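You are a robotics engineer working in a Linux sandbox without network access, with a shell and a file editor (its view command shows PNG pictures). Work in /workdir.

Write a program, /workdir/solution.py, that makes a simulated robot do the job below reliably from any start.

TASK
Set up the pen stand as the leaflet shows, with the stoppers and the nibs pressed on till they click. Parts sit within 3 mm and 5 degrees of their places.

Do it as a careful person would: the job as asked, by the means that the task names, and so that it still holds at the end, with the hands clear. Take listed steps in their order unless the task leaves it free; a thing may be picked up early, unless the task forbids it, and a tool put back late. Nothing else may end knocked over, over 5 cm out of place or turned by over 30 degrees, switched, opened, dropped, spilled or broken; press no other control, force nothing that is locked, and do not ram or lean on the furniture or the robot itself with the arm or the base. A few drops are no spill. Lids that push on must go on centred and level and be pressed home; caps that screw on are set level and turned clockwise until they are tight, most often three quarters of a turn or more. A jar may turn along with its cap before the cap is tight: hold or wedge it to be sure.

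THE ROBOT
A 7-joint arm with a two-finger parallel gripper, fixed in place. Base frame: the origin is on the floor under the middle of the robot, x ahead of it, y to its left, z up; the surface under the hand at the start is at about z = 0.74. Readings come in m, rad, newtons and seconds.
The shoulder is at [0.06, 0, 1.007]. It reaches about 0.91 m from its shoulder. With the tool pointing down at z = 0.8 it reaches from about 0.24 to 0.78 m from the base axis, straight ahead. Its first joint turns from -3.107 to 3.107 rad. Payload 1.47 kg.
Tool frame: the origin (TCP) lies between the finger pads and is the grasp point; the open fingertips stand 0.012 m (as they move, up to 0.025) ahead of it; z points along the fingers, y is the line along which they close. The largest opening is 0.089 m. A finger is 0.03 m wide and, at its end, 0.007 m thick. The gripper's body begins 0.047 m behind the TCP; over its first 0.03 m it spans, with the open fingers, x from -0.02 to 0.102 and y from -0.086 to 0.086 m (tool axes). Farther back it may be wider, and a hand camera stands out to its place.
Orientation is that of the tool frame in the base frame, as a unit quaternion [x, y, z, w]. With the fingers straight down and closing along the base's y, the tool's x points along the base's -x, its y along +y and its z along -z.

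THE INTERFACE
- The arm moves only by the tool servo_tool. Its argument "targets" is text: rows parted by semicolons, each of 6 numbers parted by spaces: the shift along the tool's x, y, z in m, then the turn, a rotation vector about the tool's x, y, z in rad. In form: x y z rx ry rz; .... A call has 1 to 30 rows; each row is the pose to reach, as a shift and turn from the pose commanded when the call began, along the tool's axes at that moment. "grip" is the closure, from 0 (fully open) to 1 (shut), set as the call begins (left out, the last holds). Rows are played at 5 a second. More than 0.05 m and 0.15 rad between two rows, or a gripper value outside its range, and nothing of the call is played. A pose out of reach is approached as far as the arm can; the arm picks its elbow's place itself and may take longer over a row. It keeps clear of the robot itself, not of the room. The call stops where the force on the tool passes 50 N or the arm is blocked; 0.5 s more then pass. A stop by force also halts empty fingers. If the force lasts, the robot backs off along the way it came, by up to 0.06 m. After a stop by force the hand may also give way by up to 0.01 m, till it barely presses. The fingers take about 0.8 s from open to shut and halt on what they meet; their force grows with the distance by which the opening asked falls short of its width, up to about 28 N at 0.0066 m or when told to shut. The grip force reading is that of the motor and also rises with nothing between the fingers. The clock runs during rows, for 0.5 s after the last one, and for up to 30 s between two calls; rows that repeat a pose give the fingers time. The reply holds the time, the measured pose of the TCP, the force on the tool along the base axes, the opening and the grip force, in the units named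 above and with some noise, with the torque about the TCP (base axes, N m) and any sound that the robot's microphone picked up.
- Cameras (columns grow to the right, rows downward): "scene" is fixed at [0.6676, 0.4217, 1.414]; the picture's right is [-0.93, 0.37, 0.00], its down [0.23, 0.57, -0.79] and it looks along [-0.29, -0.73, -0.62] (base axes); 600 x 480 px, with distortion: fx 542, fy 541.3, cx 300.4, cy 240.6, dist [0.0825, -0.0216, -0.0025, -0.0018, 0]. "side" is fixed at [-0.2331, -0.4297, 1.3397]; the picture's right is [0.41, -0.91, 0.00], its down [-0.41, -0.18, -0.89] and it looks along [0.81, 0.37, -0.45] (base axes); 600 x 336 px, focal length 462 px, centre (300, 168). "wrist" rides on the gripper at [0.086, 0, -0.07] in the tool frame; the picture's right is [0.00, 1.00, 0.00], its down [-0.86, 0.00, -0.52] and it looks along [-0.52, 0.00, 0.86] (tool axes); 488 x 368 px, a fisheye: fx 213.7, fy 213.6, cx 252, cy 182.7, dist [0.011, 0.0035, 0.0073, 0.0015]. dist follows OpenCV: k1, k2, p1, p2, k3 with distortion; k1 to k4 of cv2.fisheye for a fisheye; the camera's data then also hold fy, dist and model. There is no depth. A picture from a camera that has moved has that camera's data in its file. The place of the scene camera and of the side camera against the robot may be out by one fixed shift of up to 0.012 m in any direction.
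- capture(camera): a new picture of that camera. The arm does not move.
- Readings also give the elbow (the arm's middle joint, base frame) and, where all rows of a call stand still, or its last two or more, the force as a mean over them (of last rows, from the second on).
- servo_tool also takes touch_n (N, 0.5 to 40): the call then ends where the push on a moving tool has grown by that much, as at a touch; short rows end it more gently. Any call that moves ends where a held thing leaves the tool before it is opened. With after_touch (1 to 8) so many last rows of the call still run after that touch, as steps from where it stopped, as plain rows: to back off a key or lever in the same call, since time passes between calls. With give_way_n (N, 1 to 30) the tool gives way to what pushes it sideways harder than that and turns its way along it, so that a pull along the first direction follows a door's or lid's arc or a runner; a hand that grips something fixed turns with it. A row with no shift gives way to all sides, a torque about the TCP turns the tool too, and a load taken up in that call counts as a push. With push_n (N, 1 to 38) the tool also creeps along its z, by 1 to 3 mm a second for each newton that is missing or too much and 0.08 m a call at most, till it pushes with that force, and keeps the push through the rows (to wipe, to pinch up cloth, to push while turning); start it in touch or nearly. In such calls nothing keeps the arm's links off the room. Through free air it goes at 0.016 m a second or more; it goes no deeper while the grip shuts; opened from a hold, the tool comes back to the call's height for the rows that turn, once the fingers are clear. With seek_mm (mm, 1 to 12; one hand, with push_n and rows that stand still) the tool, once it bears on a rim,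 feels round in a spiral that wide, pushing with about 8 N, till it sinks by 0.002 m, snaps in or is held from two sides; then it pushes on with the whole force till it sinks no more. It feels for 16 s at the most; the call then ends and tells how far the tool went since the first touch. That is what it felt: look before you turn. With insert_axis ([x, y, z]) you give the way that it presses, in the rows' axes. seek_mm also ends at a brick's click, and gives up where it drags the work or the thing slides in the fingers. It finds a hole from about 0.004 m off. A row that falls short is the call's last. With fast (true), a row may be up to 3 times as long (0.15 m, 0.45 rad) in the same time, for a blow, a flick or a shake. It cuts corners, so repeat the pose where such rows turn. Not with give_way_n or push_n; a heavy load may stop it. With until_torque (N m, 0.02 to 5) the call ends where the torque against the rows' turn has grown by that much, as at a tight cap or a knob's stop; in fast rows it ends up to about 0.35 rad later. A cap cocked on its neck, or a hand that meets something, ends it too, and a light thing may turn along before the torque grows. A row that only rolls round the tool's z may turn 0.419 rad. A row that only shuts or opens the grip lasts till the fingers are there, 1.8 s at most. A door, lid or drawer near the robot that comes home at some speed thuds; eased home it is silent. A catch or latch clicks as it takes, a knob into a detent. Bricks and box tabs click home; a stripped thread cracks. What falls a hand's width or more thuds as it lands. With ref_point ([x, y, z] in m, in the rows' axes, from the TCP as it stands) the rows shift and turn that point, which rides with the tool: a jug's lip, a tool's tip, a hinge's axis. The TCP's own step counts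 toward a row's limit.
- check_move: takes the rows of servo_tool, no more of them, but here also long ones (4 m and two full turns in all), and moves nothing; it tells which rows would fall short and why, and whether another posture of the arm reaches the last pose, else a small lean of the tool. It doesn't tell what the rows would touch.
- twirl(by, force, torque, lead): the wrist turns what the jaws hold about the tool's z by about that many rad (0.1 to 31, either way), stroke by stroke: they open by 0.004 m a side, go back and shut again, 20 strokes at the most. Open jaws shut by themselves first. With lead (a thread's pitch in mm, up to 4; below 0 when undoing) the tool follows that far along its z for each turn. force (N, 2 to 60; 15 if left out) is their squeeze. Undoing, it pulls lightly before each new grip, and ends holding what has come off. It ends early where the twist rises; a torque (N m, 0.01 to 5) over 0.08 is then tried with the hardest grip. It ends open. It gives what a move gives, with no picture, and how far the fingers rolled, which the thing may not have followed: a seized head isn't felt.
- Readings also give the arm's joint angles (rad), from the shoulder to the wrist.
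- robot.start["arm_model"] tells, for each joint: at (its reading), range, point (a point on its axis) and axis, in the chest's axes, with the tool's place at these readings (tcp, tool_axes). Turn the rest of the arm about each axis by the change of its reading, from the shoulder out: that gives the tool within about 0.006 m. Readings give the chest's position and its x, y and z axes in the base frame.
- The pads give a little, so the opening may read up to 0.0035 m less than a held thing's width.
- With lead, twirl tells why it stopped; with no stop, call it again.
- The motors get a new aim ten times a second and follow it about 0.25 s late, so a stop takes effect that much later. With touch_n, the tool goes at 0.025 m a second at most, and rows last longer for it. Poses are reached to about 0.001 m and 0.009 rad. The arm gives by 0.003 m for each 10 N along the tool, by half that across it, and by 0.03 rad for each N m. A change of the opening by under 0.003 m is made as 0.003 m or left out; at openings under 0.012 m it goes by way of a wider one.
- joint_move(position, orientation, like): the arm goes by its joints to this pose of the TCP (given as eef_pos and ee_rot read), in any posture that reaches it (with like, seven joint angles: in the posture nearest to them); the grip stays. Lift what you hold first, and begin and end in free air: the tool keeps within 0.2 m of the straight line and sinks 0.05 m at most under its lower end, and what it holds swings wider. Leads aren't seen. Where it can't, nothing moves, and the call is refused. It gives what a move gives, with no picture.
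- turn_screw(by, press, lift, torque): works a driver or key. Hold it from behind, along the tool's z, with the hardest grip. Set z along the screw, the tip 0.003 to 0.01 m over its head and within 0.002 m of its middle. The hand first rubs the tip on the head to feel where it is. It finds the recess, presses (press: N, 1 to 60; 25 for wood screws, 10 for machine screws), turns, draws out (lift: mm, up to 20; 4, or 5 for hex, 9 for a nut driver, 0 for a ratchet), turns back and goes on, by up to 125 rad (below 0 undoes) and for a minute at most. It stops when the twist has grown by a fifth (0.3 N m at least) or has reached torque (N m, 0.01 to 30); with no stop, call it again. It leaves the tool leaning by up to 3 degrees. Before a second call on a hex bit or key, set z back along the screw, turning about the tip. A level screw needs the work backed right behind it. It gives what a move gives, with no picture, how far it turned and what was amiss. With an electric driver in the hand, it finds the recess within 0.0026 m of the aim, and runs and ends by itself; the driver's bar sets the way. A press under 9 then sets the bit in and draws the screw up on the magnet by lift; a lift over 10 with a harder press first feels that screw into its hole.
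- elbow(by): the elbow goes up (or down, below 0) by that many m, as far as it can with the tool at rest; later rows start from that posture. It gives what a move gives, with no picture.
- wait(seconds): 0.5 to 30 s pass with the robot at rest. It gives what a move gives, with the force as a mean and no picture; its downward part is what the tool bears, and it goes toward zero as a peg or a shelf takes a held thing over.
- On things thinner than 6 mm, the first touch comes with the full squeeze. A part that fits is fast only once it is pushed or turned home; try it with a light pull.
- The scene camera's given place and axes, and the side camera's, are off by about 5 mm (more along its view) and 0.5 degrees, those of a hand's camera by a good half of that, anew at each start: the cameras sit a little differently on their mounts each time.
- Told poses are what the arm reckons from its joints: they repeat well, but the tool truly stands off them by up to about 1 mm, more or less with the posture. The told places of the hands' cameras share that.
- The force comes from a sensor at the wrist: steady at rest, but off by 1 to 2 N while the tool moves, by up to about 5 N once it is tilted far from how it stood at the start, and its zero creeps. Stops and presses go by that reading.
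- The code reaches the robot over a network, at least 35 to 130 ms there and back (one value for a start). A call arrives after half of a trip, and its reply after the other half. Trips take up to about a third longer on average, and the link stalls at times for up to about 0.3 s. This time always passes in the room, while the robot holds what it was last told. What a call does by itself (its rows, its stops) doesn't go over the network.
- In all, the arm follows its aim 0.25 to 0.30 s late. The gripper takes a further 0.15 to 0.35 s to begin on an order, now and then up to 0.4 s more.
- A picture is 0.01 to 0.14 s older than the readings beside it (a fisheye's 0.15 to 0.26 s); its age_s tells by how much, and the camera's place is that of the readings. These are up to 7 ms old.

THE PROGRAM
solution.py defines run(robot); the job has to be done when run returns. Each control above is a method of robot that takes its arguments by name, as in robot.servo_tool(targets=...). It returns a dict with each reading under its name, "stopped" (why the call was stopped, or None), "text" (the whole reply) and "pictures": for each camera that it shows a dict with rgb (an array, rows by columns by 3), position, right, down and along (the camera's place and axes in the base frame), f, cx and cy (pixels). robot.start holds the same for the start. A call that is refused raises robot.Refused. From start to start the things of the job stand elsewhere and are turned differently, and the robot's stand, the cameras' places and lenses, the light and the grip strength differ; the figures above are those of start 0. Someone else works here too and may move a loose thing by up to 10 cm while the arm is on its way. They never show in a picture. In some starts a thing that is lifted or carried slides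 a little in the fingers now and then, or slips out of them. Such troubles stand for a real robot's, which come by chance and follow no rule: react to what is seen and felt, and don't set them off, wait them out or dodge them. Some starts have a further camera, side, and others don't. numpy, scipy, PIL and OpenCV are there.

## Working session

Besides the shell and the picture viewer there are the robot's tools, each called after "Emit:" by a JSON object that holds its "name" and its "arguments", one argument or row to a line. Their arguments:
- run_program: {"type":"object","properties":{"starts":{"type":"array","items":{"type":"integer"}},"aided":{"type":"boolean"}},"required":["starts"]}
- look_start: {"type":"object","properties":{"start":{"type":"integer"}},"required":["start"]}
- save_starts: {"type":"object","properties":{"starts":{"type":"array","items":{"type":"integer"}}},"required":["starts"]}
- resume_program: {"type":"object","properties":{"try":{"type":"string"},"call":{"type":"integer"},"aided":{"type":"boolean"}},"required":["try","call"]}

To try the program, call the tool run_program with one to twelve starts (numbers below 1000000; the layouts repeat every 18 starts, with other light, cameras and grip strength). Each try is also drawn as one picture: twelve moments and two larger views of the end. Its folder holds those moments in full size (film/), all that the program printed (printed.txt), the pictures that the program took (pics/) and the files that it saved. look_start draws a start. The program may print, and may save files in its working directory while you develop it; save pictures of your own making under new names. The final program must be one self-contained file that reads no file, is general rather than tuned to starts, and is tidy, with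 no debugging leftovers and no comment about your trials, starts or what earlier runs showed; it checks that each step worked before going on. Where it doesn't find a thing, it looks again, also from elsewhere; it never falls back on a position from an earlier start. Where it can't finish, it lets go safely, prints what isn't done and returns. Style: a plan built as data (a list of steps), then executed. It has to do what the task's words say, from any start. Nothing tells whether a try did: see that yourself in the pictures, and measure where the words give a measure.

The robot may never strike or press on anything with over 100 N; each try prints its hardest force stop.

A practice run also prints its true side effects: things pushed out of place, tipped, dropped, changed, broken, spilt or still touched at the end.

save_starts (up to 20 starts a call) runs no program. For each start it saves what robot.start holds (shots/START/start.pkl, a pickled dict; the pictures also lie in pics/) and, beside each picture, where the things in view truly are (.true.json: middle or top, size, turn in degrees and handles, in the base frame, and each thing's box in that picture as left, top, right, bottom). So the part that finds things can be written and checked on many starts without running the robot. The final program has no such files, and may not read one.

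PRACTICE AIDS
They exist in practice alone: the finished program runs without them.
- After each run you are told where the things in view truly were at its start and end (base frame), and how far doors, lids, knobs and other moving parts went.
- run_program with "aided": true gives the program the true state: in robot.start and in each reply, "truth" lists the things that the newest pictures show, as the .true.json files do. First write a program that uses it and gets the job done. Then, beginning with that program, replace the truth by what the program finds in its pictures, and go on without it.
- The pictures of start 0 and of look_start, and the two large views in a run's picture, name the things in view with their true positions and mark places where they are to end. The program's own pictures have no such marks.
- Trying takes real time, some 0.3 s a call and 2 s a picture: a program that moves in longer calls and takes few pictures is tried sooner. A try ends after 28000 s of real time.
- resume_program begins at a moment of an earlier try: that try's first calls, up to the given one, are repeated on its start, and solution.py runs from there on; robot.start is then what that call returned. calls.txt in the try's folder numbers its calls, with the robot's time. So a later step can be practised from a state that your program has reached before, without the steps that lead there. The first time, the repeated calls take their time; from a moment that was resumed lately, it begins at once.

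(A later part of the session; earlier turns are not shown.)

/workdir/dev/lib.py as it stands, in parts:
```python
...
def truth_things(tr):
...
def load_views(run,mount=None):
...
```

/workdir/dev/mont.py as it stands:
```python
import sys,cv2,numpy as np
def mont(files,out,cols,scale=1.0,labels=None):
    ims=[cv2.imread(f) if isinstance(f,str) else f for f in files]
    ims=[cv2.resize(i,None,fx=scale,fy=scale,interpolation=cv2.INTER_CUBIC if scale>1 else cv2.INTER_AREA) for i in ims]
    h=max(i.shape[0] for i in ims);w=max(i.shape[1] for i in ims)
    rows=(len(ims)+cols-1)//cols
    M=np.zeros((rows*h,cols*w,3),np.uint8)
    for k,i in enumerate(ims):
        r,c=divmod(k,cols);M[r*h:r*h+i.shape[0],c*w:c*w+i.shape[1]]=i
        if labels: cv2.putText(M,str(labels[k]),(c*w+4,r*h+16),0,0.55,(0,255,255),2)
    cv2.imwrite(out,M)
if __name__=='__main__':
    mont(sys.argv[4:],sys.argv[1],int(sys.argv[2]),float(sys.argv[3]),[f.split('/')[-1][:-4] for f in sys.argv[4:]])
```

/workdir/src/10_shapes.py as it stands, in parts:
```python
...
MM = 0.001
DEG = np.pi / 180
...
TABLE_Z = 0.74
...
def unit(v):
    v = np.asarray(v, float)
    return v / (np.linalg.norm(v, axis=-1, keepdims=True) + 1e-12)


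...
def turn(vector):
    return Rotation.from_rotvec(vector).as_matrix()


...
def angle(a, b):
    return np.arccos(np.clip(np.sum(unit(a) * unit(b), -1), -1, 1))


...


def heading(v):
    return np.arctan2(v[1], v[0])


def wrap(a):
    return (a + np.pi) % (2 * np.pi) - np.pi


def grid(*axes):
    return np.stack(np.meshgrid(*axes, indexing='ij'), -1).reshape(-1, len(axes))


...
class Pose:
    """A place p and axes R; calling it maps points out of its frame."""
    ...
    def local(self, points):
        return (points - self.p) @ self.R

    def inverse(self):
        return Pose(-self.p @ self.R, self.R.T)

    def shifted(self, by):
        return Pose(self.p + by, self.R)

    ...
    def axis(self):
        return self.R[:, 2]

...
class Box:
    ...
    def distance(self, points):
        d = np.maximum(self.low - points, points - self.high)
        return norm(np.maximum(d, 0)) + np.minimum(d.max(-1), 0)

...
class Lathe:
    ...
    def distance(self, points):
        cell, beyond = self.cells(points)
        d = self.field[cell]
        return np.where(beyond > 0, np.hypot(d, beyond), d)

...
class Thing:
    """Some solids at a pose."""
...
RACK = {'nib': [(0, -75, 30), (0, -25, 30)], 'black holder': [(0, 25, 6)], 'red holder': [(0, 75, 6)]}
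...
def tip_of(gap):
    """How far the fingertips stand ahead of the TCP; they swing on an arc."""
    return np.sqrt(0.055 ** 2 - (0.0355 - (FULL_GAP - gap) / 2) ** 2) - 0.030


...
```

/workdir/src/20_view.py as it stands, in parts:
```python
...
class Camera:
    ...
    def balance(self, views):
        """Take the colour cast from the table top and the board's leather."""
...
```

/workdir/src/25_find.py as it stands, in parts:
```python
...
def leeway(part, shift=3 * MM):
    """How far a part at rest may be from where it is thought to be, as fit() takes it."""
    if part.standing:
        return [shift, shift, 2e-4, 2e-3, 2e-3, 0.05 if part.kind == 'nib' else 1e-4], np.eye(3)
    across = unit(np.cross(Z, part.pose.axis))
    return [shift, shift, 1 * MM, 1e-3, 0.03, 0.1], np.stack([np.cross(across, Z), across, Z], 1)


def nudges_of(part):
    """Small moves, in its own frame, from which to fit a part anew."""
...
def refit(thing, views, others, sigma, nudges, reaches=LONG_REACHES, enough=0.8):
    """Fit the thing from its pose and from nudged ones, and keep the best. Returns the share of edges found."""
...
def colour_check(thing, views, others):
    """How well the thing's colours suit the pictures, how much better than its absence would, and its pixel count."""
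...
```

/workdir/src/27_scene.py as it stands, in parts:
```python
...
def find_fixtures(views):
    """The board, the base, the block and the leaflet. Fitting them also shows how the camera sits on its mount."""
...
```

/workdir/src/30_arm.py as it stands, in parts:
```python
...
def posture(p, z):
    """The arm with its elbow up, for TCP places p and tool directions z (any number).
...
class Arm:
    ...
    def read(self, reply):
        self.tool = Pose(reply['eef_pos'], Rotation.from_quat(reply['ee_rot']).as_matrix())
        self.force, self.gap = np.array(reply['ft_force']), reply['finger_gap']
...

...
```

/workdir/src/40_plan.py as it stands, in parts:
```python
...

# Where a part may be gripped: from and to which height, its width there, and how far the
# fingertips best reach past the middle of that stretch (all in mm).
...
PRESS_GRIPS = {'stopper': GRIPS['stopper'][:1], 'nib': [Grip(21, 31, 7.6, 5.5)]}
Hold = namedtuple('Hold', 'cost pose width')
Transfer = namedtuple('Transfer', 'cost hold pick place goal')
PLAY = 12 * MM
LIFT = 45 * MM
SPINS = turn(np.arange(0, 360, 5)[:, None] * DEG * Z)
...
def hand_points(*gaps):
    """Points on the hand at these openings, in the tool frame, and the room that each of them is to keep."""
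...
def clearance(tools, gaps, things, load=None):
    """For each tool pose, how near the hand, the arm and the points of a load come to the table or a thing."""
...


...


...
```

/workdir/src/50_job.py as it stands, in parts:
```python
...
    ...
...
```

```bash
    p, R = np.array([tool.p for tool in tools]), np.array([tool.R for tool in tools])
    elbow, wrist, _, _ = posture(p, R[..., 2])
    links = np.stack([p - WRIST_BACK * R[..., 2], wrist, 0.7 * wrist + 0.3 * elbow, 0.4 * wrist + 0.6 * elbow], 1)
    points = np.concatenate([points @ R.transpose(0, 2, 1) + p[:, None], links], 1)
    room = np.r_[room, [0.065] * 4]
    gaps = points[..., 2] - TABLE_Z
    for thing in things:
        near = norm(points - thing.middle) < thing.radius + room + 0.02
        if near.any():
            gaps[near] = np.minimum(gaps[near], thing.distance(points[near]) - 4 * MM * (thing.kind == 'leaflet'))
    return np.minimum((gaps - room).min(1), 0.02)


@lru_cache(maxsize=None)
def holds_of(kind, grips):
    """The ways to hold a part, best first; a hold's pose is that of the part in the tool frame."""
    part, holds = Thing(kind, Pose()), []
    for rank, grip in enumerate(grips):
        width = grip.width * MM
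        tip, stretch = tip_of(width), np.linspace(grip.low, grip.high, 9)[:, None] * MM * Z
        for pitch, aside, deeper in grid(np.arange(-80, 81, 8), (0, -5, 5, -10, 10), (0, -2.5, -5, 3)):
            R = (turn(pitch * DEG * Y) @ np.diag([1, -1, -1])).T
            pose = Pose(np.array([aside * MM, 0, tip - (grip.depth + deeper) * MM]) - R @ stretch[4], R)
            x, _, z = pose(stretch).T
            covered = np.mean((np.abs(x) < 13.5 * MM) & (z < tip - 1 * MM))
            if covered > 0.45 and part.distance(pose.local(hand_points(width + 2 * MM)[0])).min() > 0.6 * MM:
                holds.append(Hold(abs(pitch) / 16 + abs(aside) / 12 + abs(deeper) / 8 + 3 * (1 - covered) + 2 * rank, pose, width))
    return sorted(holds, key=lambda hold: hold.cost)


class Leg:
    """The tool poses that put a hold on a part at a pose, one for each spin about its axis, with their costs."""

    def __init__(self, pose, hold, things):
        self.things, self.gaps = things, (hold.width, hold.width + PLAY)
        back = hold.pose.inverse()
        self.p, self.R = pose(SPINS @ back.p), pose.R @ SPINS @ back.R
        corners = hand_corners(hold.width)
        able = (self.p[:, 2] + (self.R[:, 2] @ corners.T).min(1) > TABLE_Z) & (np.abs(self.R[:, 2, 1]) < (0.3, 0.1)[pose.tilt > 0.2])
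        self.costs = np.full(len(SPINS), np.inf)
        if able.any():
            self.costs = np.where(able, strain(self.p, self.R) + strain(self.p + LIFT * Z, self.R), np.inf)
            self.costs += 2 * (1 + self.R[:, 2, 2]) + 10 * np.abs(self.R[:, 2, 1])

    def tool(self, k):
        return Pose(self.p[k], self.R[k])

    def crowding(self, k):
        room = clearance([self.tool(k)], self.gaps, self.things)[0]
        if room > 0.5 * MM:
            room = min(room, *clearance([self.tool(k).shifted(up * LIFT * Z) for up in (0.4, 1)], self.gaps, self.things))
        return 3 * max(0, 1 - room / (7 * MM)) ** 2 if room > 0.5 * MM else np.inf


@lru_cache(maxsize=None)
def hand_corners(gap):
    return np.vstack([box.skin(1) for box in fingers(gap) + PALM + FITTINGS])


def strain(p, R):
    """A cost that grows towards the limits of the arm, and is infinite beyond them."""
    roll, able = roll_of(p, R)
    span = norm(posture(p, R[..., 2])[1] - SHOULDER)
    cost = 0.03 * np.abs(roll) + np.clip((np.abs(roll) - 2.5) / 0.35, 0, 1) ** 2 + np.clip((span - 0.61) / 0.03, 0, 1) ** 2
    return np.where(able, cost, np.inf)


def cheapest(legs, extra=0.0, limit=np.inf):
    """The spin that suits all these legs best: its cost and its index."""
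    costs, best = sum(leg.costs for leg in legs) + extra, (limit, None)
    for k in np.argsort(costs):
        if costs[k] + 0.05 >= best[0]:
            break
        cost = costs[k] + sum(leg.crowding(k) for leg in legs)
        if cost < best[0]:
            best = cost, k
    return best


def plan_transfer(part, goals, things, keep_facing=False):
    """The best way to take a part to one of the goals (cost, pose), or None."""
    best = Transfer(np.inf, *[None] * 4)
    for hold in holds_of(part.kind, tuple(GRIPS[part.kind])):
        if hold.cost >= best.cost:
            break
        pick = Leg(part.pose, hold, things)
        places = [(cost, goal, Leg(goal, hold, things)) for cost, goal in goals] if np.isfinite(pick.costs).any() else []
        places = [entry for entry in places if np.isfinite(entry[2].costs).any()]
        pick_cost, i = cheapest([pick], hold.cost, best.cost) if places else (np.inf, None)
        for goal_cost, goal, place in places if i is not None else ():
            cost, j = cheapest([place], pick_cost + goal_cost + 5 * keep_facing, best.cost)
            if j is not None:
                best = Transfer(cost, hold, pick.tool(i), place.tool(j), goal)
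            cost, j = cheapest([pick, place], hold.cost + goal_cost, best.cost) if keep_facing else (0, None)
            if j is not None:
                best = Transfer(cost, hold, pick.tool(j), place.tool(j), goal)
    return best if best.hold else None


def plan_press(part, things):
    """A hold for pressing a part that sits in its place, and the tool's pose for it. A nib is taken by its blade's edges."""
    best = Transfer(np.inf, *[None] * 4)
    for hold in holds_of(part.kind, tuple(PRESS_GRIPS[part.kind])):
        if hold.cost >= best.cost:
            break
        leg = Leg(part.pose, hold, things)
        askew = 1 - np.abs(leg.R[..., 1] @ part.pose.R[:, 0])
        cost, k = cheapest([leg], hold.cost + 12 * askew * (part.kind == 'nib'), best.cost)
        if k is not None:
            best = Transfer(cost, hold, leg.tool(k), leg.tool(k), part.pose)
    return best if best.hold else None


def free_places(scene, part, tilt, count=5):
    """Goals (cost, pose) for putting a part down at a tilt, with room round it and within easy reach."""
    things = scene.without(part)
    points = grid(np.arange(0.3, 0.7, 0.015), scene.get('board').pose.p[1] + np.arange(-0.3, 0.3, 0.015), [TABLE_Z])
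    floors = floor_at(points[:, None] + np.vstack([0 * Z, ring_of(10)]) * (part.radius + 5 * MM), things)
    points[:, 2] = floors[:, 0]
    room = np.min([t.distance(points + 20 * MM * Z) for t in things if t.kind != 'board'], 0) - part.radius
    costs = (3 * np.clip(1 - room / 0.06, 0, 1) ** 2 + 8 * np.abs(norm(points[:, :2]) - 0.5) + 2 * norm(points - part.middle)
             + 0.5 * (points[:, 2] == TABLE_Z))
    costs[(np.ptp(floors, axis=1) > 1 * MM) | (points[:, 2] > TABLE_Z + 15 * MM) | (room < 8 * MM)
          | (within(scene.table, points) < part.radius + 0.04)] = np.inf
    goals = []
    for _ in range(count):
        k = costs.argmin()
        if np.isfinite(costs[k]):
            for swing in (0, -0.7, 0.7) if tilt else (0,):
                pose = resting(part.kind, points[k], tilt * DEG, heading(-points[k]) + swing, points[k, 2]).pose
                goals.append((costs[k] + 0.3 * abs(swing), pose))
        costs[norm(points - points[k]) < 0.05] = np.inf
    return goals


def route(a, b, gap, things, load=None):
    """Tool poses from a to b that the arm reaches and that keep clear of the things; as low as that allows."""
    need = min(0.012, *(clearance([a, b], [gap], things, load) - 1 * MM))
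    for rise, inward, upright in grid((0, 0.025, 0.05, 0.08, 0.12, 0.17, 0.23), (0, 0.07), (0, 1)):
        stops = [a]
        for end in (a, b):
            p = np.r_[end.p[:2] - inward * unit(end.p[:2]), max(a.p[2], b.p[2]) + rise]
            if inward == 0 or not upright:
                stops.append(Pose(p, tool_axes(p, -Z if upright else end.axis, roll_of(end.p, end.R)[0]) if upright else end.R))
            else:
                stops.append(Pose(p, tool_axes(p, -Z, roll_of(end.p, end.R)[0])))
        legs = [(c, d) for c, d in zip(stops, stops[1:] + [b]) if norm(d.p - c.p) + norm(turn_of(c.R.T @ d.R)) > 1e-3]
        fine = [b] + [pose for leg in legs for pose in sweep(*leg, step=0.012, swing=0.07)]
        able = posture(np.array([pose.p for pose in fine]), np.array([pose.axis for pose in fine]))[3]
        if able.all() and clearance(fine, [gap], things, load).min() >= need:
            return [pose for leg in legs for pose in (*sweep(*leg), leg[1])] or [b]
    raise Trouble('there is no clear way for the hand')
E
python3 - <<'E'
s=open('/workdir/src/40_plan.py').read()
a=s.index("            if inward == 0 or not upright:"); b=s.index("        legs = [(c, d)")
s=s[:a]+"            stops.append(Pose(p, tool_axes(p, -Z if upright else end.axis, roll_of(end.p, end.R)[0])))\n"+s[b:]
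s=s.replace("(0.3, 0.1)[pose.tilt > 0.2]","0.25")
open('/workdir/src/40_plan.py','w').write(s)
s=open('/workdir/src/10_shapes.py').read()
s=s.replace("import cached_property","import cached_property, lru_cache")
open('/workdir/src/10_shapes.py','w').write(s)
E
cat > src/50_job.py <<'E'


# ------------------------------------------------------------------- the job

# How each part goes in: the depth from first touch to home and the miss that it forgives (mm),
# the push that counts as a touch, and the most that it is pressed with till it clicks (N).
Fitting = namedtuple('Fitting', 'depth catch touch press')
FITS = {'inkwell': Fitting(14, 1.6, 5, 0), 'stopper': Fitting(7, 1.1, 5, 33), 'black holder': Fitting(34, 2.5, 4, 0),
        'red holder': Fitting(34, 2.5, 4, 0), 'nib': Fitting(8.4, 1.3, 2, 22)}
LOOKOUTS = [(0.45, 0.1, 1.07), (0.45, -0.15, 1.07), (0.42, 0.33, 1.07), (0.58, 0.1, 1.07)]
ROUNDS = [[(0, -0.06, -2.4), (0, 0.06, -0.8), (0, -0.06, 0.8), (0, 0.06, 2.4)],
          [(-0.1, -0.17, 0), (0.08, -0.15, 1.6), (0.08, 0.15, -1.6), (-0.1, 0.17, 2.7)]]
HONEYCOMB = sorted(((i + j % 2 / 2, 0.87 * j) for i, j in grid(np.arange(-4, 5), np.arange(-4, 5))),
                   key=lambda q: np.hypot(q[0], 1.3 * q[1]))[:22]


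class Worker:
    """Carries out the steps of a plan."""

    def __init__(self, robot, plan):
        self.arm, self.plan = Arm(robot), plan
        self.scene, self.fresh = None, False
        self.part = self.hold = None
        self.clicked = set()

    # Moving

    def obstacles(self):
        return self.scene.things if self.scene else []

    def load(self):
        return self.hold.pose(self.part.solids[0].skin(5 * MM)) if self.part else None

    def check_grip(self):
        if self.part and abs(self.arm.gap - self.hold.width) > max(4 * MM, 0.25 * self.hold.width):
            kind, self.part, self.fresh = self.part.kind, None, False
            raise Trouble(f'the {kind} is no longer between the fingers')

    def follow(self, poses, **options):
        """Move; a touch that was asked for ends the move and gives True, any other stop is trouble."""
        arrived = self.arm.follow(poses, **options)
        self.check_grip()
        if not arrived and not ('touch_n' in options and self.arm.touched):
            raise Trouble(f'the arm stopped: {self.arm.stopped}')
        return not arrived

    def move(self, pose, step=0.012, **options):
        return self.follow(slide(self.arm.tool, pose, step), **options)

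    def settle(self, pose):
        for _ in range(3):
            self.move(pose)
            if norm((self.arm.tool.p - pose.p)[:2]) < 0.45 * MM:
                break

    def travel(self, pose):
        self.follow(route(self.arm.tool, pose, self.arm.gap, self.obstacles(), self.load()))

    def rise(self, by=LIFT):
        """Straight up, as far as the arm reaches."""
        poses = slide(self.arm.tool, self.arm.tool.shifted(by * Z), 0.01)
        self.follow([pose for pose in poses if posture(pose.p, pose.axis)[3]] or poses[:1])

    # Looking

    def look_from(self, place, roll):
        for rise, inward in grid((0, 0.03, 0.07, 0.12), (0, 0.05, 0.1)):
            p = np.array(place) + rise * Z - inward * unit([*place[:2], 0])
            pose = Pose(p, tool_axes(p, -Z, np.array(roll)))
            if roll_of(pose.p, pose.R)[1] and clearance([pose], [self.arm.gap], self.obstacles(), self.load())[0] > 0.018:
                self.travel(pose)
                return [self.arm.look()]
        return []

    def survey(self):
        """Look at the whole table from several sides, and from more of them while anything is missing."""
        if not self.part:
            self.arm.open_to(FULL_GAP if self.arm.tool.p[2] > 0.97 else self.arm.gap)
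        views, board = [], None
        for place in LOOKOUTS:
            views += self.look_from(place, -2.7)
            self.arm.camera.balance(views)
            board = find_board(views)
            if board:
                break
        if not board:
            raise Trouble('the board is not in sight')
        if not self.part:
            self.arm.open_to(FULL_GAP)
        for stations in ROUNDS:
            for x, y, roll in stations:
                views += self.look_from((board.pose.p[0] + x, board.pose.p[1] + y, 0.965), roll)
            try:
                self.scene = Scene(self.plan, views, self.part and self.part.kind)
                self.fresh = True
                if self.scene.complete:
                    break
            except Trouble:
                if stations is ROUNDS[-1]:
                    raise
        self.clicked &= set(self.scene.placed)

    def check_surroundings(self, view):
        """Anything that is plainly not where it was calls for a new survey."""
        for thing in self.scene.things:
            if thing.kind in ('base', 'inkwell', 'stopper', 'red holder'):
                suits, contrast, pixels = colour_check(thing, [view], self.scene.things + [self.part] * bool(self.part))
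                if pixels > 250 and suits < 0.5 and contrast < 0.1:
                    raise Trouble(f'the {thing.kind} is not where it was')

    def inspect_hold(self):
        """See how the part sits between the fingers now; returns the picture."""
        view, tool = self.arm.look(), self.arm.tool
        self.part.pose = tool @ self.hold.pose
        pads = self.hold.pose.local((tip_of(self.hold.width) - 7 * MM) * Z)
        down = -Z @ self.part.pose.R
        nudges = [Pose(pads + by * MM * down, turn(tip * DEG * self.hold.pose.R[1])) @ Pose(-pads)
                  for by, tip in ((3, 0), (6, 0), (-3, 0), (0, 8), (0, -8), (9, 0), (4, 16), (4, -16))]
        sigma = [1.5 * MM, 0.3 * MM, 1 * MM, 0.004, 0.03, 0.004]
        share = refit(self.part, [view], self.scene.things, (sigma, tool.R), nudges, SHORT_REACHES, enough=0.68)
        if share > 0.45:
            self.hold = self.hold._replace(pose=tool.inverse() @ self.part.pose)
        self.part.pose = tool @ self.hold.pose
        return view

    def inspect_carrier(self, step, view):
        """Fit the thing that the part goes on."""
        carrier = self.scene.placed[step.on]
        others = self.scene.without(carrier) + [self.part]
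        before = carrier.pose
        if carrier.kind == 'base':
            sure = refit(carrier, [view], others, ([3 * MM, 3 * MM, 1e-5, 1e-4, 1e-4, 0.01], np.eye(3)), (), SHORT_REACHES)
        else:
            sure = confirm(carrier, [view], others, seat_leeway(carrier))
        if sure < 0.35:
            carrier.pose = before
            raise Trouble(f'the {step.on} is not where it was')

    # Handling

    def take(self, part, transfer, lift=True):
        hold, spin = transfer.hold, part.pose.inverse() @ transfer.pick
        self.arm.open_to(hold.width + PLAY) if self.arm.tool.p[2] > 0.97 else None
        self.travel(transfer.pick.shifted(LIFT * Z))
        self.arm.open_to(hold.width + PLAY)
        view = self.arm.look()
        before, seated = part.pose, part in self.scene.placed.values()
        if confirm(part, [view], self.scene.things, seat_leeway(part) if seated else None) < 0.35:
            part.pose = before
            raise Trouble(f'the {part.kind} is not where it was')
        self.check_surroundings(view)
        pick = Pose(part.pose.p, turn(between(before.axis, part.pose.axis) * (not part.standing)) @ before.R) @ spin
        self.settle(pick.shifted(25 * MM * Z))
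        if self.move(pick, step=0.005, touch_n=4) and self.arm.tool.p[2] > pick.p[2] + 2.5 * MM:
            raise Trouble(f'the fingers met something over the {part.kind}')
        self.arm.open_to(0)
        pose = self.arm.tool.inverse() @ part.pose
        pose = Pose(R=turn(between(pose.axis, pose.axis * (1, 0, 1)))) @ Pose(R=pose.R) if False else pose
        middle = pose(hold.pose.local((tip_of(hold.width) - 7 * MM) * Z)[2] * Z)
        level = Pose(middle * (1, 0, 1), turn(between(pose.axis, pose.axis * (1, 0, 1)))) @ Pose(-middle)
        self.part, self.hold = part, hold._replace(pose=level @ pose)
        self.check_grip()
        if lift:
            self.scene.things.remove(part)
            self.rise()
            self.inspect_hold()

    def aim(self, goal, near):
        """The tool pose, about as `near`, that puts the held part at the goal; the part's spin is left free."""
        axis = (near @ self.hold.pose).axis
        R = turn(between(axis, goal.axis)) @ near.R
        return Pose(goal.p - R @ self.hold.pose.p, R)

    def release(self):
        """Open, withdraw, and return the part that was held."""
        part, self.part = self.part, None
        part.pose = self.arm.tool @ self.hold.pose
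        self.arm.open_to(self.hold.width + PLAY)
        self.rise()
        return part

    def set_down(self, goal, near):
        self.travel(self.aim(goal, near).shifted(LIFT * Z))
        self.check_surroundings(self.inspect_hold())
        place = self.aim(goal, near)
        self.move(place.shifted(10 * MM * Z))
        self.move(place.shifted(-5 * MM * Z), step=0.002, touch_n=3)
        part = self.release()
        part.pose = Pose([*part.pose.p[:2], goal.p[2]], turn(between(part.pose.axis, goal.axis)) @ part.pose.R)
        sure = confirm(part, [self.arm.look()], self.scene.things)
        self.scene.things.append(part)
        if sure < 0.35:
            raise Trouble(f'the {part.kind} did not stay as it was put down')

    def put_away(self):
        """Put the held part down on a free place, as nearly upright as the hold allows."""
        for tilt in resting_tilts(self.part.kind, 180):
            for _, goal in free_places(self.scene, self.part, tilt):
                leg = Leg(goal, self.hold, self.scene.things)
                _, k = cheapest([leg])
                if k is not None:
                    return self.set_down(goal, leg.tool(k))
        raise Trouble(f'there is no place to put the {self.part.kind} down')

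    def insert(self, step, near):
        """Lower the held part into its place, feeling round for it where it lands on the rim."""
        fitting = FITS[step.kind]
        over = (fitting.depth + 4) * MM * Z
        self.travel(self.aim(self.scene.seat(step), near).shifted(LIFT * Z))
        for k in range(2):
            view = self.inspect_hold()
            self.inspect_carrier(step, view)
            home = self.aim(self.scene.seat(step), near)
            if k == 0:
                self.check_surroundings(view)
                if self.move(home.shifted(over + 3 * MM * Z), step=0.005, touch_n=fitting.touch):
                    raise Trouble(f'the {step.kind} met something over its place')
        sideways = unit(np.cross(home.R[:, 1], Z))
        for along, across in HONEYCOMB:
            aim = home.shifted(1.4 * fitting.catch * MM * (along * sideways + across * np.cross(Z, sideways)))
            self.settle(aim.shifted(over))
            self.move(aim.shifted(-6 * MM * Z), step=0.003, touch_n=fitting.touch)
            if self.arm.tool.p[2] - home.p[2] < min(0.55 * fitting.depth, 6) * MM:
                return
            self.move(Pose([*self.arm.tool.p[:2], home.p[2] + over[2]], home.R))
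        raise Trouble(f'the {step.kind} does not go into its place')

    def press(self, step):
        """Press the held part straight down, a little harder each time, till it clicks; then ease off."""
        start, idle = self.arm.tool, self.arm.force[2]
        self.arm.sounds.clear()

        def nudge(down):
            self.move(Pose([*start.p[:2], self.arm.tool.p[2] - down], start.R))
            return self.arm.force[2] - idle

        push = nudge(3 * MM)
        for _ in range(22):
            if self.arm.heard_click or push > FITS[step.kind].press or start.p[2] - self.arm.tool.p[2] > 7 * MM:
                break
            push = nudge(2 * MM)
        for _ in range(6):
            if push > 3:
                push = nudge(-min(0.4 * push, 5) * MM)
        if self.arm.heard_click:
            self.clicked.add(step.name)

    # Steps

    def done(self, step):
        return step.name in self.scene.placed and (step.name in self.clicked or not FITS[step.kind].press)

    def choose(self, step):
        """A loose part for the step and what to do with it: into its place if it can go there, else nearer to upright."""
        seat = self.scene.seat(step)
        parts = sorted(self.scene.loose(step.kind), key=lambda part: (round(part.pose.tilt, 0), norm(part.pose.p - seat.p)))
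        for part in parts:
            things = self.scene.without(part)
            upright = part.pose.tilt < 10 * DEG
            if upright or step.kind in RACK:
                transfer = plan_transfer(part, [(0, seat)], things, keep_facing=upright and step.kind == 'nib')
                if transfer:
                    return part, transfer, True
            for tilt in resting_tilts(part.kind, part.pose.tilt / DEG + 15):
                transfer = plan_transfer(part, free_places(self.scene, part, tilt), things)
                if transfer:
                    return part, transfer, False
        raise Trouble(f'no {step.kind} can be reached' if parts else f'no {step.kind} is in sight')

    def seat_held(self, step, near):
        self.insert(step, near)
        if FITS[step.kind].press and self.arm.tool.tilt > 140 * DEG:
            self.press(step)
        self.check_seated(step, self.release())

    def check_seated(self, step, part):
        seat = self.scene.seat(step)
        part.pose = Pose(seat.p, turn(between(part.pose.axis, seat.axis)) @ part.pose.R)
        self.scene.placed.pop(step.name, None)
        self.scene.things = self.scene.without(part)
        if confirm(part, [self.arm.look()], self.scene.things, seat_leeway(part)) < 0.35 or not self.scene.is_home(part, step):
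            raise Trouble(f'the {step.name} is not seen in its place')
        self.scene.place(part, step)

    def advance(self, step):
        """Do the next thing that the step needs."""
        if self.part:
            leg = Leg(self.scene.seat(step), self.hold, self.scene.things)
            facing = np.where(np.arange(len(SPINS)) == 0, 0, 5 * (step.kind == 'nib'))
            _, k = cheapest([leg], facing)
            if k is None or self.part.kind != step.kind or step.name in self.scene.placed:
                return self.put_away()
            return self.seat_held(step, leg.tool(k))
        if step.name in self.scene.placed:
            part = self.scene.placed[step.name]
            transfer = plan_press(part, self.scene.without(part))
            if not transfer:
                raise Trouble(f'the {step.name} cannot be reached')
            self.take(part, transfer, lift=False)
            self.press(step)
            return self.check_seated(step, self.release())
        part, transfer, to_seat = self.choose(step)
        self.take(part, transfer)
        if not to_seat:
            self.set_down(transfer.goal, transfer.place)

    def recover(self):
        """After trouble: open an empty hand a little and lift the hand clear."""
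        self.fresh = False
        try:
            if not self.part and self.arm.gap < 20 * MM:
                self.arm.open_to(20 * MM)
            self.rise()
        except Trouble as trouble:
            print(f'While backing off: {trouble}')

    def work(self):
        """Go through the plan in its order, and look it over at the end; returns the steps that are not done."""
        tries = dict.fromkeys(self.plan, 0)
        troubles, looked_over = 0, False
        while troubles < MOST_TROUBLES:
            try:
                if not self.fresh:
                    self.survey()
                    looked_over = True
                step = next((s for s in self.plan if s.on in self.scene.placed and not self.done(s) and tries[s] < MOST_TRIES), None)
                if step:
                    tries[step] += 1
                    looked_over = False
                    self.advance(step)
                elif self.part:
                    self.put_away()
                elif looked_over:
                    break
                else:
                    self.fresh = False
            except (Trouble, self.arm.robot.Refused) as trouble:
                print(f'Looking again: {trouble}')
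                troubles += 1
                self.recover()
        return [step for step in self.plan if not (self.scene and self.done(step))]

    def finish(self):
        """Leave nothing in the hand and the hand clear of the work."""
        try:
            if self.part:
                self.put_away()
            self.look_from(LOOKOUTS[0], -2.7)
        except (Trouble, self.arm.robot.Refused) as trouble:
            print(f'While withdrawing: {trouble}')


def resting_tilts(kind, most):
    """The tilts, up to `most`, at which a part can be put down; a nib stands only on a peg."""
    return [tilt for tilt in REST_TILTS[kind] if tilt < min(most, 150) and (tilt or kind != 'nib')]


# A step puts a part of a kind on the base or on an earlier step's part, at a place (mm) in that one's frame.
Step = namedtuple('Step', 'name kind on at')
MOST_TRIES, MOST_TROUBLES = 10, 14
PLAN = [
    Step('left inkwell', 'inkwell', 'base', (*WELLS[0], 10)),
    Step('right inkwell', 'inkwell', 'base', (*WELLS[1], 10)),
    Step('left stopper', 'stopper', 'left inkwell', (0, 0, 26)),
    Step('right stopper', 'stopper', 'right inkwell', (0, 0, 26)),
    Step('black holder', 'black holder', 'base', (*SOCKETS[0], 24)),
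    Step('red holder', 'red holder', 'base', (*SOCKETS[1], 24)),
    Step('left nib', 'nib', 'black holder', (0, 0, 120.6)),
    Step('right nib', 'nib', 'red holder', (0, 0, 120.6)),
]


def run(robot):
    worker = Worker(robot, PLAN)
    undone = worker.work()
    worker.finish()
    print('Not done: ' + ', '.join(step.name for step in undone) if undone else 'The pen stand is set up.')
E
python3 - <<'E'
s=open('/workdir/src/50_job.py').read()
s=s.replace("        pose = Pose(R=turn(between(pose.axis, pose.axis * (1, 0, 1)))) @ Pose(R=pose.R) if False else pose\n","")
s=s.replace("        self.arm.open_to(hold.width + PLAY) if self.arm.tool.p[2] > 0.97 else None\n        self.travel(transfer.pick.shifted(LIFT * Z))\n        self.arm.open_to(hold.width + PLAY)\n","        self.arm.open_to(hold.width + PLAY)\n        self.travel(transfer.pick.shifted(LIFT * Z))\n")
s=s.replace("        if not self.part:\n            self.arm.open_to(FULL_GAP if self.arm.tool.p[2] > 0.97 else self.arm.gap)\n","")
open('/workdir/src/50_job.py','w').write(s)
s=open('/workdir/src/10_shapes.py').read()
s=s.replace("def heading(v):",'''def between(a, b):
    """The least turn from direction a to direction b."""
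    return unit(np.cross(a, b)) * angle(a, b)


def heading(v):''')
open('/workdir/src/10_shapes.py','w').write(s)
s=open('/workdir/src/25_find.py').read()
s=s.replace("reaches=LONG_REACHES):","reaches=LONG_REACHES, enough=0.8):").replace("if share > 0.8:","if share > enough:")
open('/workdir/src/25_find.py','w').write(s)
s=open('/workdir/src/30_arm.py').read()
s=s.replace("        self.robot = robot\n        self.read(robot.start)\n        self.camera = Camera()\n        self.sightings = []\n","        self.robot, self.camera = robot, Camera()\n        self.sightings, self.sounds = [], []\n        self.read(robot.start)\n")
s=s.replace("        self.squeeze, self.stopped, self.reply = reply['gripper_force'], reply['stopped'], reply\n",'''        self.stopped = reply['stopped']
        self.sounds += [line for line in reply['text'].splitlines() if line.startswith('heard')]

    @property
    def touched(self):
        return 'changed by as much' in (self.stopped or '')

    @property
    def heard_click(self):
        return any(word in sound for sound in self.sounds for word in ('snap', 'click'))
''')
a=s.index("    def move(self, pose"); b=s.index("    def open_to")
s=s[:a]+s[b:]
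open('/workdir/src/30_arm.py','w').write(s)
E
cat > dev/f2.py <<'E'
from lib import *
import time
for run in sys.argv[1:]:
    V,x=load_views(run); V=[v for v in V if v.tag in('first','cal')]; t0=time.time(); V[0].camera.balance(V[:1])
    S=Scene(PLAN,V); out='%s %.0fs %s %s|'%(run[-7:],time.time()-t0,S.complete,list(S.placed)[1:])
    tr=[t for v in V for t in truth_things(v.truth)]
    for p in S.things[4:]:
        u=min([u for u in tr if u.kind==p.kind],key=lambda u:norm(u.truth['centre']-p.middle)); d=norm(u.truth['centre']-p.middle)*1000
        if d>3 or abs(p.pose.tilt/DEG-u.truth['tilt'])>5: out+=' BAD %s d%.1f t%d/%d'%(p.kind,d,p.pose.tilt/DEG,u.truth['tilt'])
    W=Worker.__new__(Worker); W.scene=S; t0=time.time(); out+=' | '
    for step in PLAN:
        for k in range(4):
            try: part,T,seat=W.choose(step)
            except Trouble as e: out+=' FAIL '+str(e); break
            out+='%s%d>%d(%d,%d;%.0f) '%(step.kind[0],part.pose.tilt/DEG+.5,T.goal.tilt/DEG+.5,180-T.pick.tilt/DEG+.5,180-T.place.tilt/DEG+.5,T.cost) if T.cost>2.5 or not seat else '. '
            S.things.remove(part)
            try: route(T.pick.shifted(LIFT*Z),T.place.shifted(LIFT*Z),T.hold.width,S.things,T.hold.pose(part.solids[0].skin(.005)))
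            except Trouble as e: out+='NOROUTE '
            part.pose=T.place@T.hold.pose
            if seat: S.place(part,step); break
            S.things.append(part)
    print(out,'%.0fs'%(time.time()-t0),flush=True)
E
export OMP_NUM_THREADS=1; (python3 dev/f2.py 014_start{27,28,29,30,31,32,33,34} > /tmp/o1 2>&1 &) ; python3 dev/f2.py 006_start{0,1,2,3,4,6,7,8} > /tmp/o2 2>&1; sleep 20; cat /tmp/o1 /tmp/o2 | tail -30
```

```text
start27 13s False []| | . i78>0(46,32;5) . . . . .  FAIL no nib is in sight FAIL no nib is in sight 9s
start28 16s False []| BAD nib d351.3 t104/0 | . i76>76(4,4;7) i76>0(52,24;4) NOROUTE . . . . .  FAIL no nib can be reached FAIL no nib can be reached 19s
start29 14s False []| | . i75>0(43,32;4) . . s113>51(57,5;9) s51>0(51,0;1) NOROUTE . . .  FAIL no nib is in sight FAIL no nib is in sight 13s
start30 13s False []| BAD inkwell d3.2 t0/0 | . i0>0(16,16;4) . s115>51(67,3;9) s51>0(51,0;2) NOROUTE . . .  FAIL no nib is in sight FAIL no nib is in sight 24s
start31 17s True []| BAD nib d350.0 t90/0 BAD nib d359.5 t90/0 | . . . s116>51(52,13;11) s51>0(51,0;1) NOROUTE . . .  FAIL no nib can be reached FAIL no nib can be reached 19s
start32 12s False []| | i77>0(6,80;14) . i77>0(45,32;4) . . . . .  FAIL no nib is in sight FAIL no nib is in sight 9s
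_start0 17s True []| | . . . . . . n0>0(0,0;3) n0>0(0,0;3)  77s
_start1 13s False []| | . i0>0(8,8;3) . s112>51(48,13;12) NOROUTE s51>0(51,0;2) . . . n0>0(0,0;3)  FAIL no nib is in sight 54s
Traceback (most recent call last):
  File "/workdir/dev/f2.py", line 13, in <module>
    try: part,T,seat=W.choose(step)
                     ~~~~~~~~^^^^^^
  File "/workdir/src/50_job.py", line 251, in choose
    seat = self.scene.seat(step)
  File "/workdir/src/27_scene.py", line 72, in seat
    return Pose(self.placed[step.on].pose(np.array(step.at) * MM), self.placed['base'].pose.R)
                ~~~~~~~~~~~^^^^^^^^^
KeyError: 'right inkwell'
```

```bash
cd /workdir; python3 - <<'E'
s=open('/workdir/src/40_plan.py').read()
a=s.index("@lru_cache(maxsize=None)\ndef holds_of"); b=s.index("@lru_cache(maxsize=None)\ndef hand_corners")
s=s[:a]+'''@lru_cache(maxsize=None)
def holds_of(kind, grips):
    """The ways to hold a part; a hold's pose is that of the part in the tool frame."""
    part, holds = Thing(kind, Pose()), []
    for rank, grip in enumerate(grips):
        width = grip.width * MM
        tip, stretch = tip_of(width), np.linspace(grip.low, grip.high, 9)[:, None] * MM * Z
        turns = [turn(pitch * DEG * Y) @ np.diag([1, -1, -1]) for pitch in range(-84, 85, 6)]
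        for R in [turn(side * 90 * DEG * X) for side in (-1, 1)] if grip.ends else turns:
            for aside, deeper in grid((0, -5, 5, -10, 10), (0, -2.5, -5, 3)):
                pose = Pose(np.array([aside * MM, 0, tip - (grip.depth + deeper) * MM]) - stretch[4] @ R, R.T)
                x, _, z = pose(stretch).T
                covered = np.mean((np.abs(x) < 13.5 * MM) & (z < tip - 1 * MM))
                if covered > 0.45 and part.distance(pose.local(hand_points(width + 2 * MM)[0])).min() > 0.6 * MM:
                    holds.append(Hold(abs(aside) / 12 + abs(deeper) / 8 + 3 * (1 - covered) + 2 * rank, pose, width))
    return holds


def lean_cost(lean):
    return lean / (25 * DEG) + (lean / (36 * DEG)) ** 3


def ranked(holds, *poses):
    """The holds, best first, each with the least that it can cost with the part at these poses."""
    pitches = np.array([angle(hold.pose.axis, -Z) for hold in holds])
    least = np.array([hold.cost for hold in holds]) + sum(lean_cost(np.abs(pose.tilt - pitches)) for pose in poses)
    return [(least[k], holds[k]) for k in np.argsort(least)]


class Leg:
    """The tool poses that put a hold on a part at a pose, one for each spin about its axis, with their costs."""

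    def __init__(self, pose, hold, things):
        self.things, self.gaps, self.known = things, (hold.width, hold.width + PLAY), {}
        back = hold.pose.inverse()
        self.p, self.R = pose(SPINS @ back.p), pose.R @ SPINS @ back.R
        lean, slant = angle(self.R[..., 2], -Z), np.abs(self.R[:, 2, 1])
        k = (self.p[:, 2] + (self.R[:, 2] @ hand_corners(hold.width).T).min(1) > TABLE_Z) & (slant < 0.6) & (lean < 70 * DEG)
        self.costs = np.full(len(SPINS), np.inf)
        if k.any():
            self.costs[k] = (strain(self.p[k], self.R[k]) + strain(self.p[k] + LIFT * Z, self.R[k])
                             + lean_cost(lean[k]) + 10 * slant[k])

    def tool(self, k):
        return Pose(self.p[k], self.R[k])

    def crowding(self, k):
        if k not in self.known:
            room = clearance([self.tool(k)], self.gaps, self.things)[0]
            if room > 0.5 * MM:
                room = min(room, *clearance([self.tool(k).shifted(up * LIFT * Z) for up in (0.4, 1)], self.gaps, self.things))
            self.known[k] = 3 * max(0, 1 - room / (6 * MM)) ** 2 if room > 0.5 * MM else np.inf
        return self.known[k]


'''+s[b:]
s=s.replace('''    for hold in holds_of(part.kind, tuple(GRIPS[part.kind])):
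        if hold.cost >= best.cost:
            break
        pick = Leg(part.pose, hold, things)
''','''    for tried, (least, hold) in enumerate(ranked(holds_of(part.kind, GRIPS[part.kind]), part.pose, goals[0][1]) if goals else ()):
        if least + goals[0][0] + 0.02 * tried >= best.cost:
            break
        pick = Leg(part.pose, hold, things)
''')
s=s.replace('''    for hold in holds_of(part.kind, tuple(PRESS_GRIPS[part.kind])):
        if hold.cost >= best.cost:''','''    for least, hold in ranked(holds_of(part.kind, PRESS_GRIPS[part.kind]), part.pose):
        if least >= best.cost:''')
s=s.replace("if costs[k] + 0.05 >= best[0]:","if costs[k] + 0.1 >= best[0]:")
a=s.index("# Where a part may be gripped"); b=s.index("Hold = namedtuple")
s=s[:a]+'''# Where a part may be gripped: from and to which height, its width there, how far the fingertips
# best reach past the middle of that stretch (all in mm), and whether it is taken by its two ends.
Grip = namedtuple('Grip', 'low high width depth ends', defaults=[False])
KNOB, FERRULE = Grip(17.2, 26.4, 14.8, 8.5), Grip(104.3, 120.6, 12.2, 10)
GRIPS = {'inkwell': (Grip(17.4, 31, 41.6, 7), Grip(0, 33, 33, 8, True)), 'stopper': (KNOB, Grip(7, 10.2, 29.2, 7)),
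         'black holder': (FERRULE,), 'red holder': (FERRULE,), 'nib': (Grip(6, 18, 8, 4.5),)}
PRESS_GRIPS = {'stopper': (KNOB,), 'nib': (Grip(21, 31, 7.6, 5.5),)}
'''+s[b:]
open('/workdir/src/40_plan.py','w').write(s)
s=open('/workdir/src/50_job.py').read()
s=s.replace("        level = Pose(middle * (1, 0, 1), turn(between(pose.axis, pose.axis * (1, 0, 1)))) @ Pose(-middle)\n","        squared = hold.pose.axis if abs(hold.pose.axis[1]) > 0.5 else pose.axis * (1, 0, 1)\n        level = Pose(middle * (1, 0, 1), turn(between(pose.axis, squared))) @ Pose(-middle)\n")
open('/workdir/src/50_job.py','w').write(s)
E
cat > dev/f3.py <<'E'
from lib import *
for run in sys.argv[1:]:
    V,x=load_views(run); V=[v for v in V if v.tag in('first','cal')]; V[0].camera.balance(V[:1])
    T=find_fixtures(V); out=run[-7:]; block=T[2]
    tr=[t for v in V for t in truth_things(v.truth) if t.kind=='block'][0]
    good=block.pose if abs(wrap(heading(block.pose.R[:,0])-heading(tr.pose.R[:,0])))<1 else block.pose@HALF_TURN
    for pose in (good,good@HALF_TURN):
        parts=[Thing(kind,pose@Pose(np.array(place)*MM)) for kind in RACK for place in RACK[kind]]
        for p in parts:
            e=refit(p,V,T+parts,leeway(p),nudges_of(p),SHORT_REACHES); s,c,n=colour_check(p,V,T+parts); out+=' %s %.2f %.2f %.2f;'%(p.kind[0],e,s,c)
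        out+=' ||'
    print(out)
E
python3 dev/f3.py 014_start{27,29,30,32} 006_start1; python3 - <<'E'
import sys; sys.path.insert(0,'dev')
from lib import *
for p,z in (([.5,.2,.81],[0,0,-1]),([.5,.2,.81],[.7,.3,-.6]),([.5,.2,.81],[-.7,-.3,-.6]),([.5,.2,.81],[-.3,.7,-.6])):
    p=np.array(p); z=unit(z); e,w,a,ok=posture(p,z); print(z.round(2),ok,w,a,angle(unit(w-e),z)/DEG)
E
```

```text
start27 n 0.87 0.74 -0.12; n 0.81 0.74 -0.11; b 0.89 0.86 0.50; r 0.89 0.91 0.88; || n 0.53 0.02 0.01; n 0.52 0.48 0.01; b 0.21 0.07 -0.89; r 0.20 0.03 -0.92; ||
start29 n 0.66 0.62 -0.30; n 0.76 0.64 -0.31; b 0.81 0.83 0.42; r 0.87 0.87 0.79; || n 0.59 0.07 0.01; n 0.63 0.56 -0.08; b 0.17 0.05 -0.92; r 0.17 0.03 -0.94; ||
start30 n 0.84 0.75 -0.05; n 0.87 0.78 0.00; b 0.92 0.93 0.74; r 0.87 0.95 0.94; || n 0.59 0.14 0.03; n 0.53 0.33 0.03; b 0.25 0.05 -0.89; r 0.25 0.10 -0.74; ||
start32 n 0.79 0.58 -0.35; n 0.80 0.62 -0.31; b 0.84 0.87 0.50; r 0.84 0.86 0.81; || n 0.56 0.01 -0.01; n 0.60 0.47 -0.15; b 0.25 0.04 -0.93; r 0.20 0.02 -0.95; ||
_start1 n 0.85 0.76 -0.02; n 0.85 0.88 0.16; b 0.88 0.92 0.76; r 0.91 0.96 0.94; || n 0.53 0.03 0.02; n 0.50 0.25 0.00; b 0.25 0.18 -0.75; r 0.29 0.08 -0.87; ||
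[ 0.  0. -1.] True [0.4308 0.1686 1.0568] [ 0.9104  0.4138 -0.    ] 51.77281700949523
[ 0.72  0.31 -0.62] True [0.3659 0.1401 1.0224] [-0.5803 -0.2163 -0.7852] 10.421256703112457
[-0.72 -0.31 -0.62] True [0.6354 0.2568 1.0224] [ 0.5627  0.2578 -0.7854] 130.5247132983618
[-0.31  0.72 -0.62] True [0.519  0.0377 1.01  ] [ 0.7551 -0.209  -0.6214] 78.12336433534044
```

```bash
cd /workdir; ls; wc -l src/*.py
```

```text
dev
pics
runs
shots
solution.py
src
start0
  344 src/10_shapes.py
  173 src/20_view.py
  220 src/25_find.py
  103 src/27_scene.py
  113 src/30_arm.py
  196 src/40_plan.py
  374 src/50_job.py
 1523 total
```

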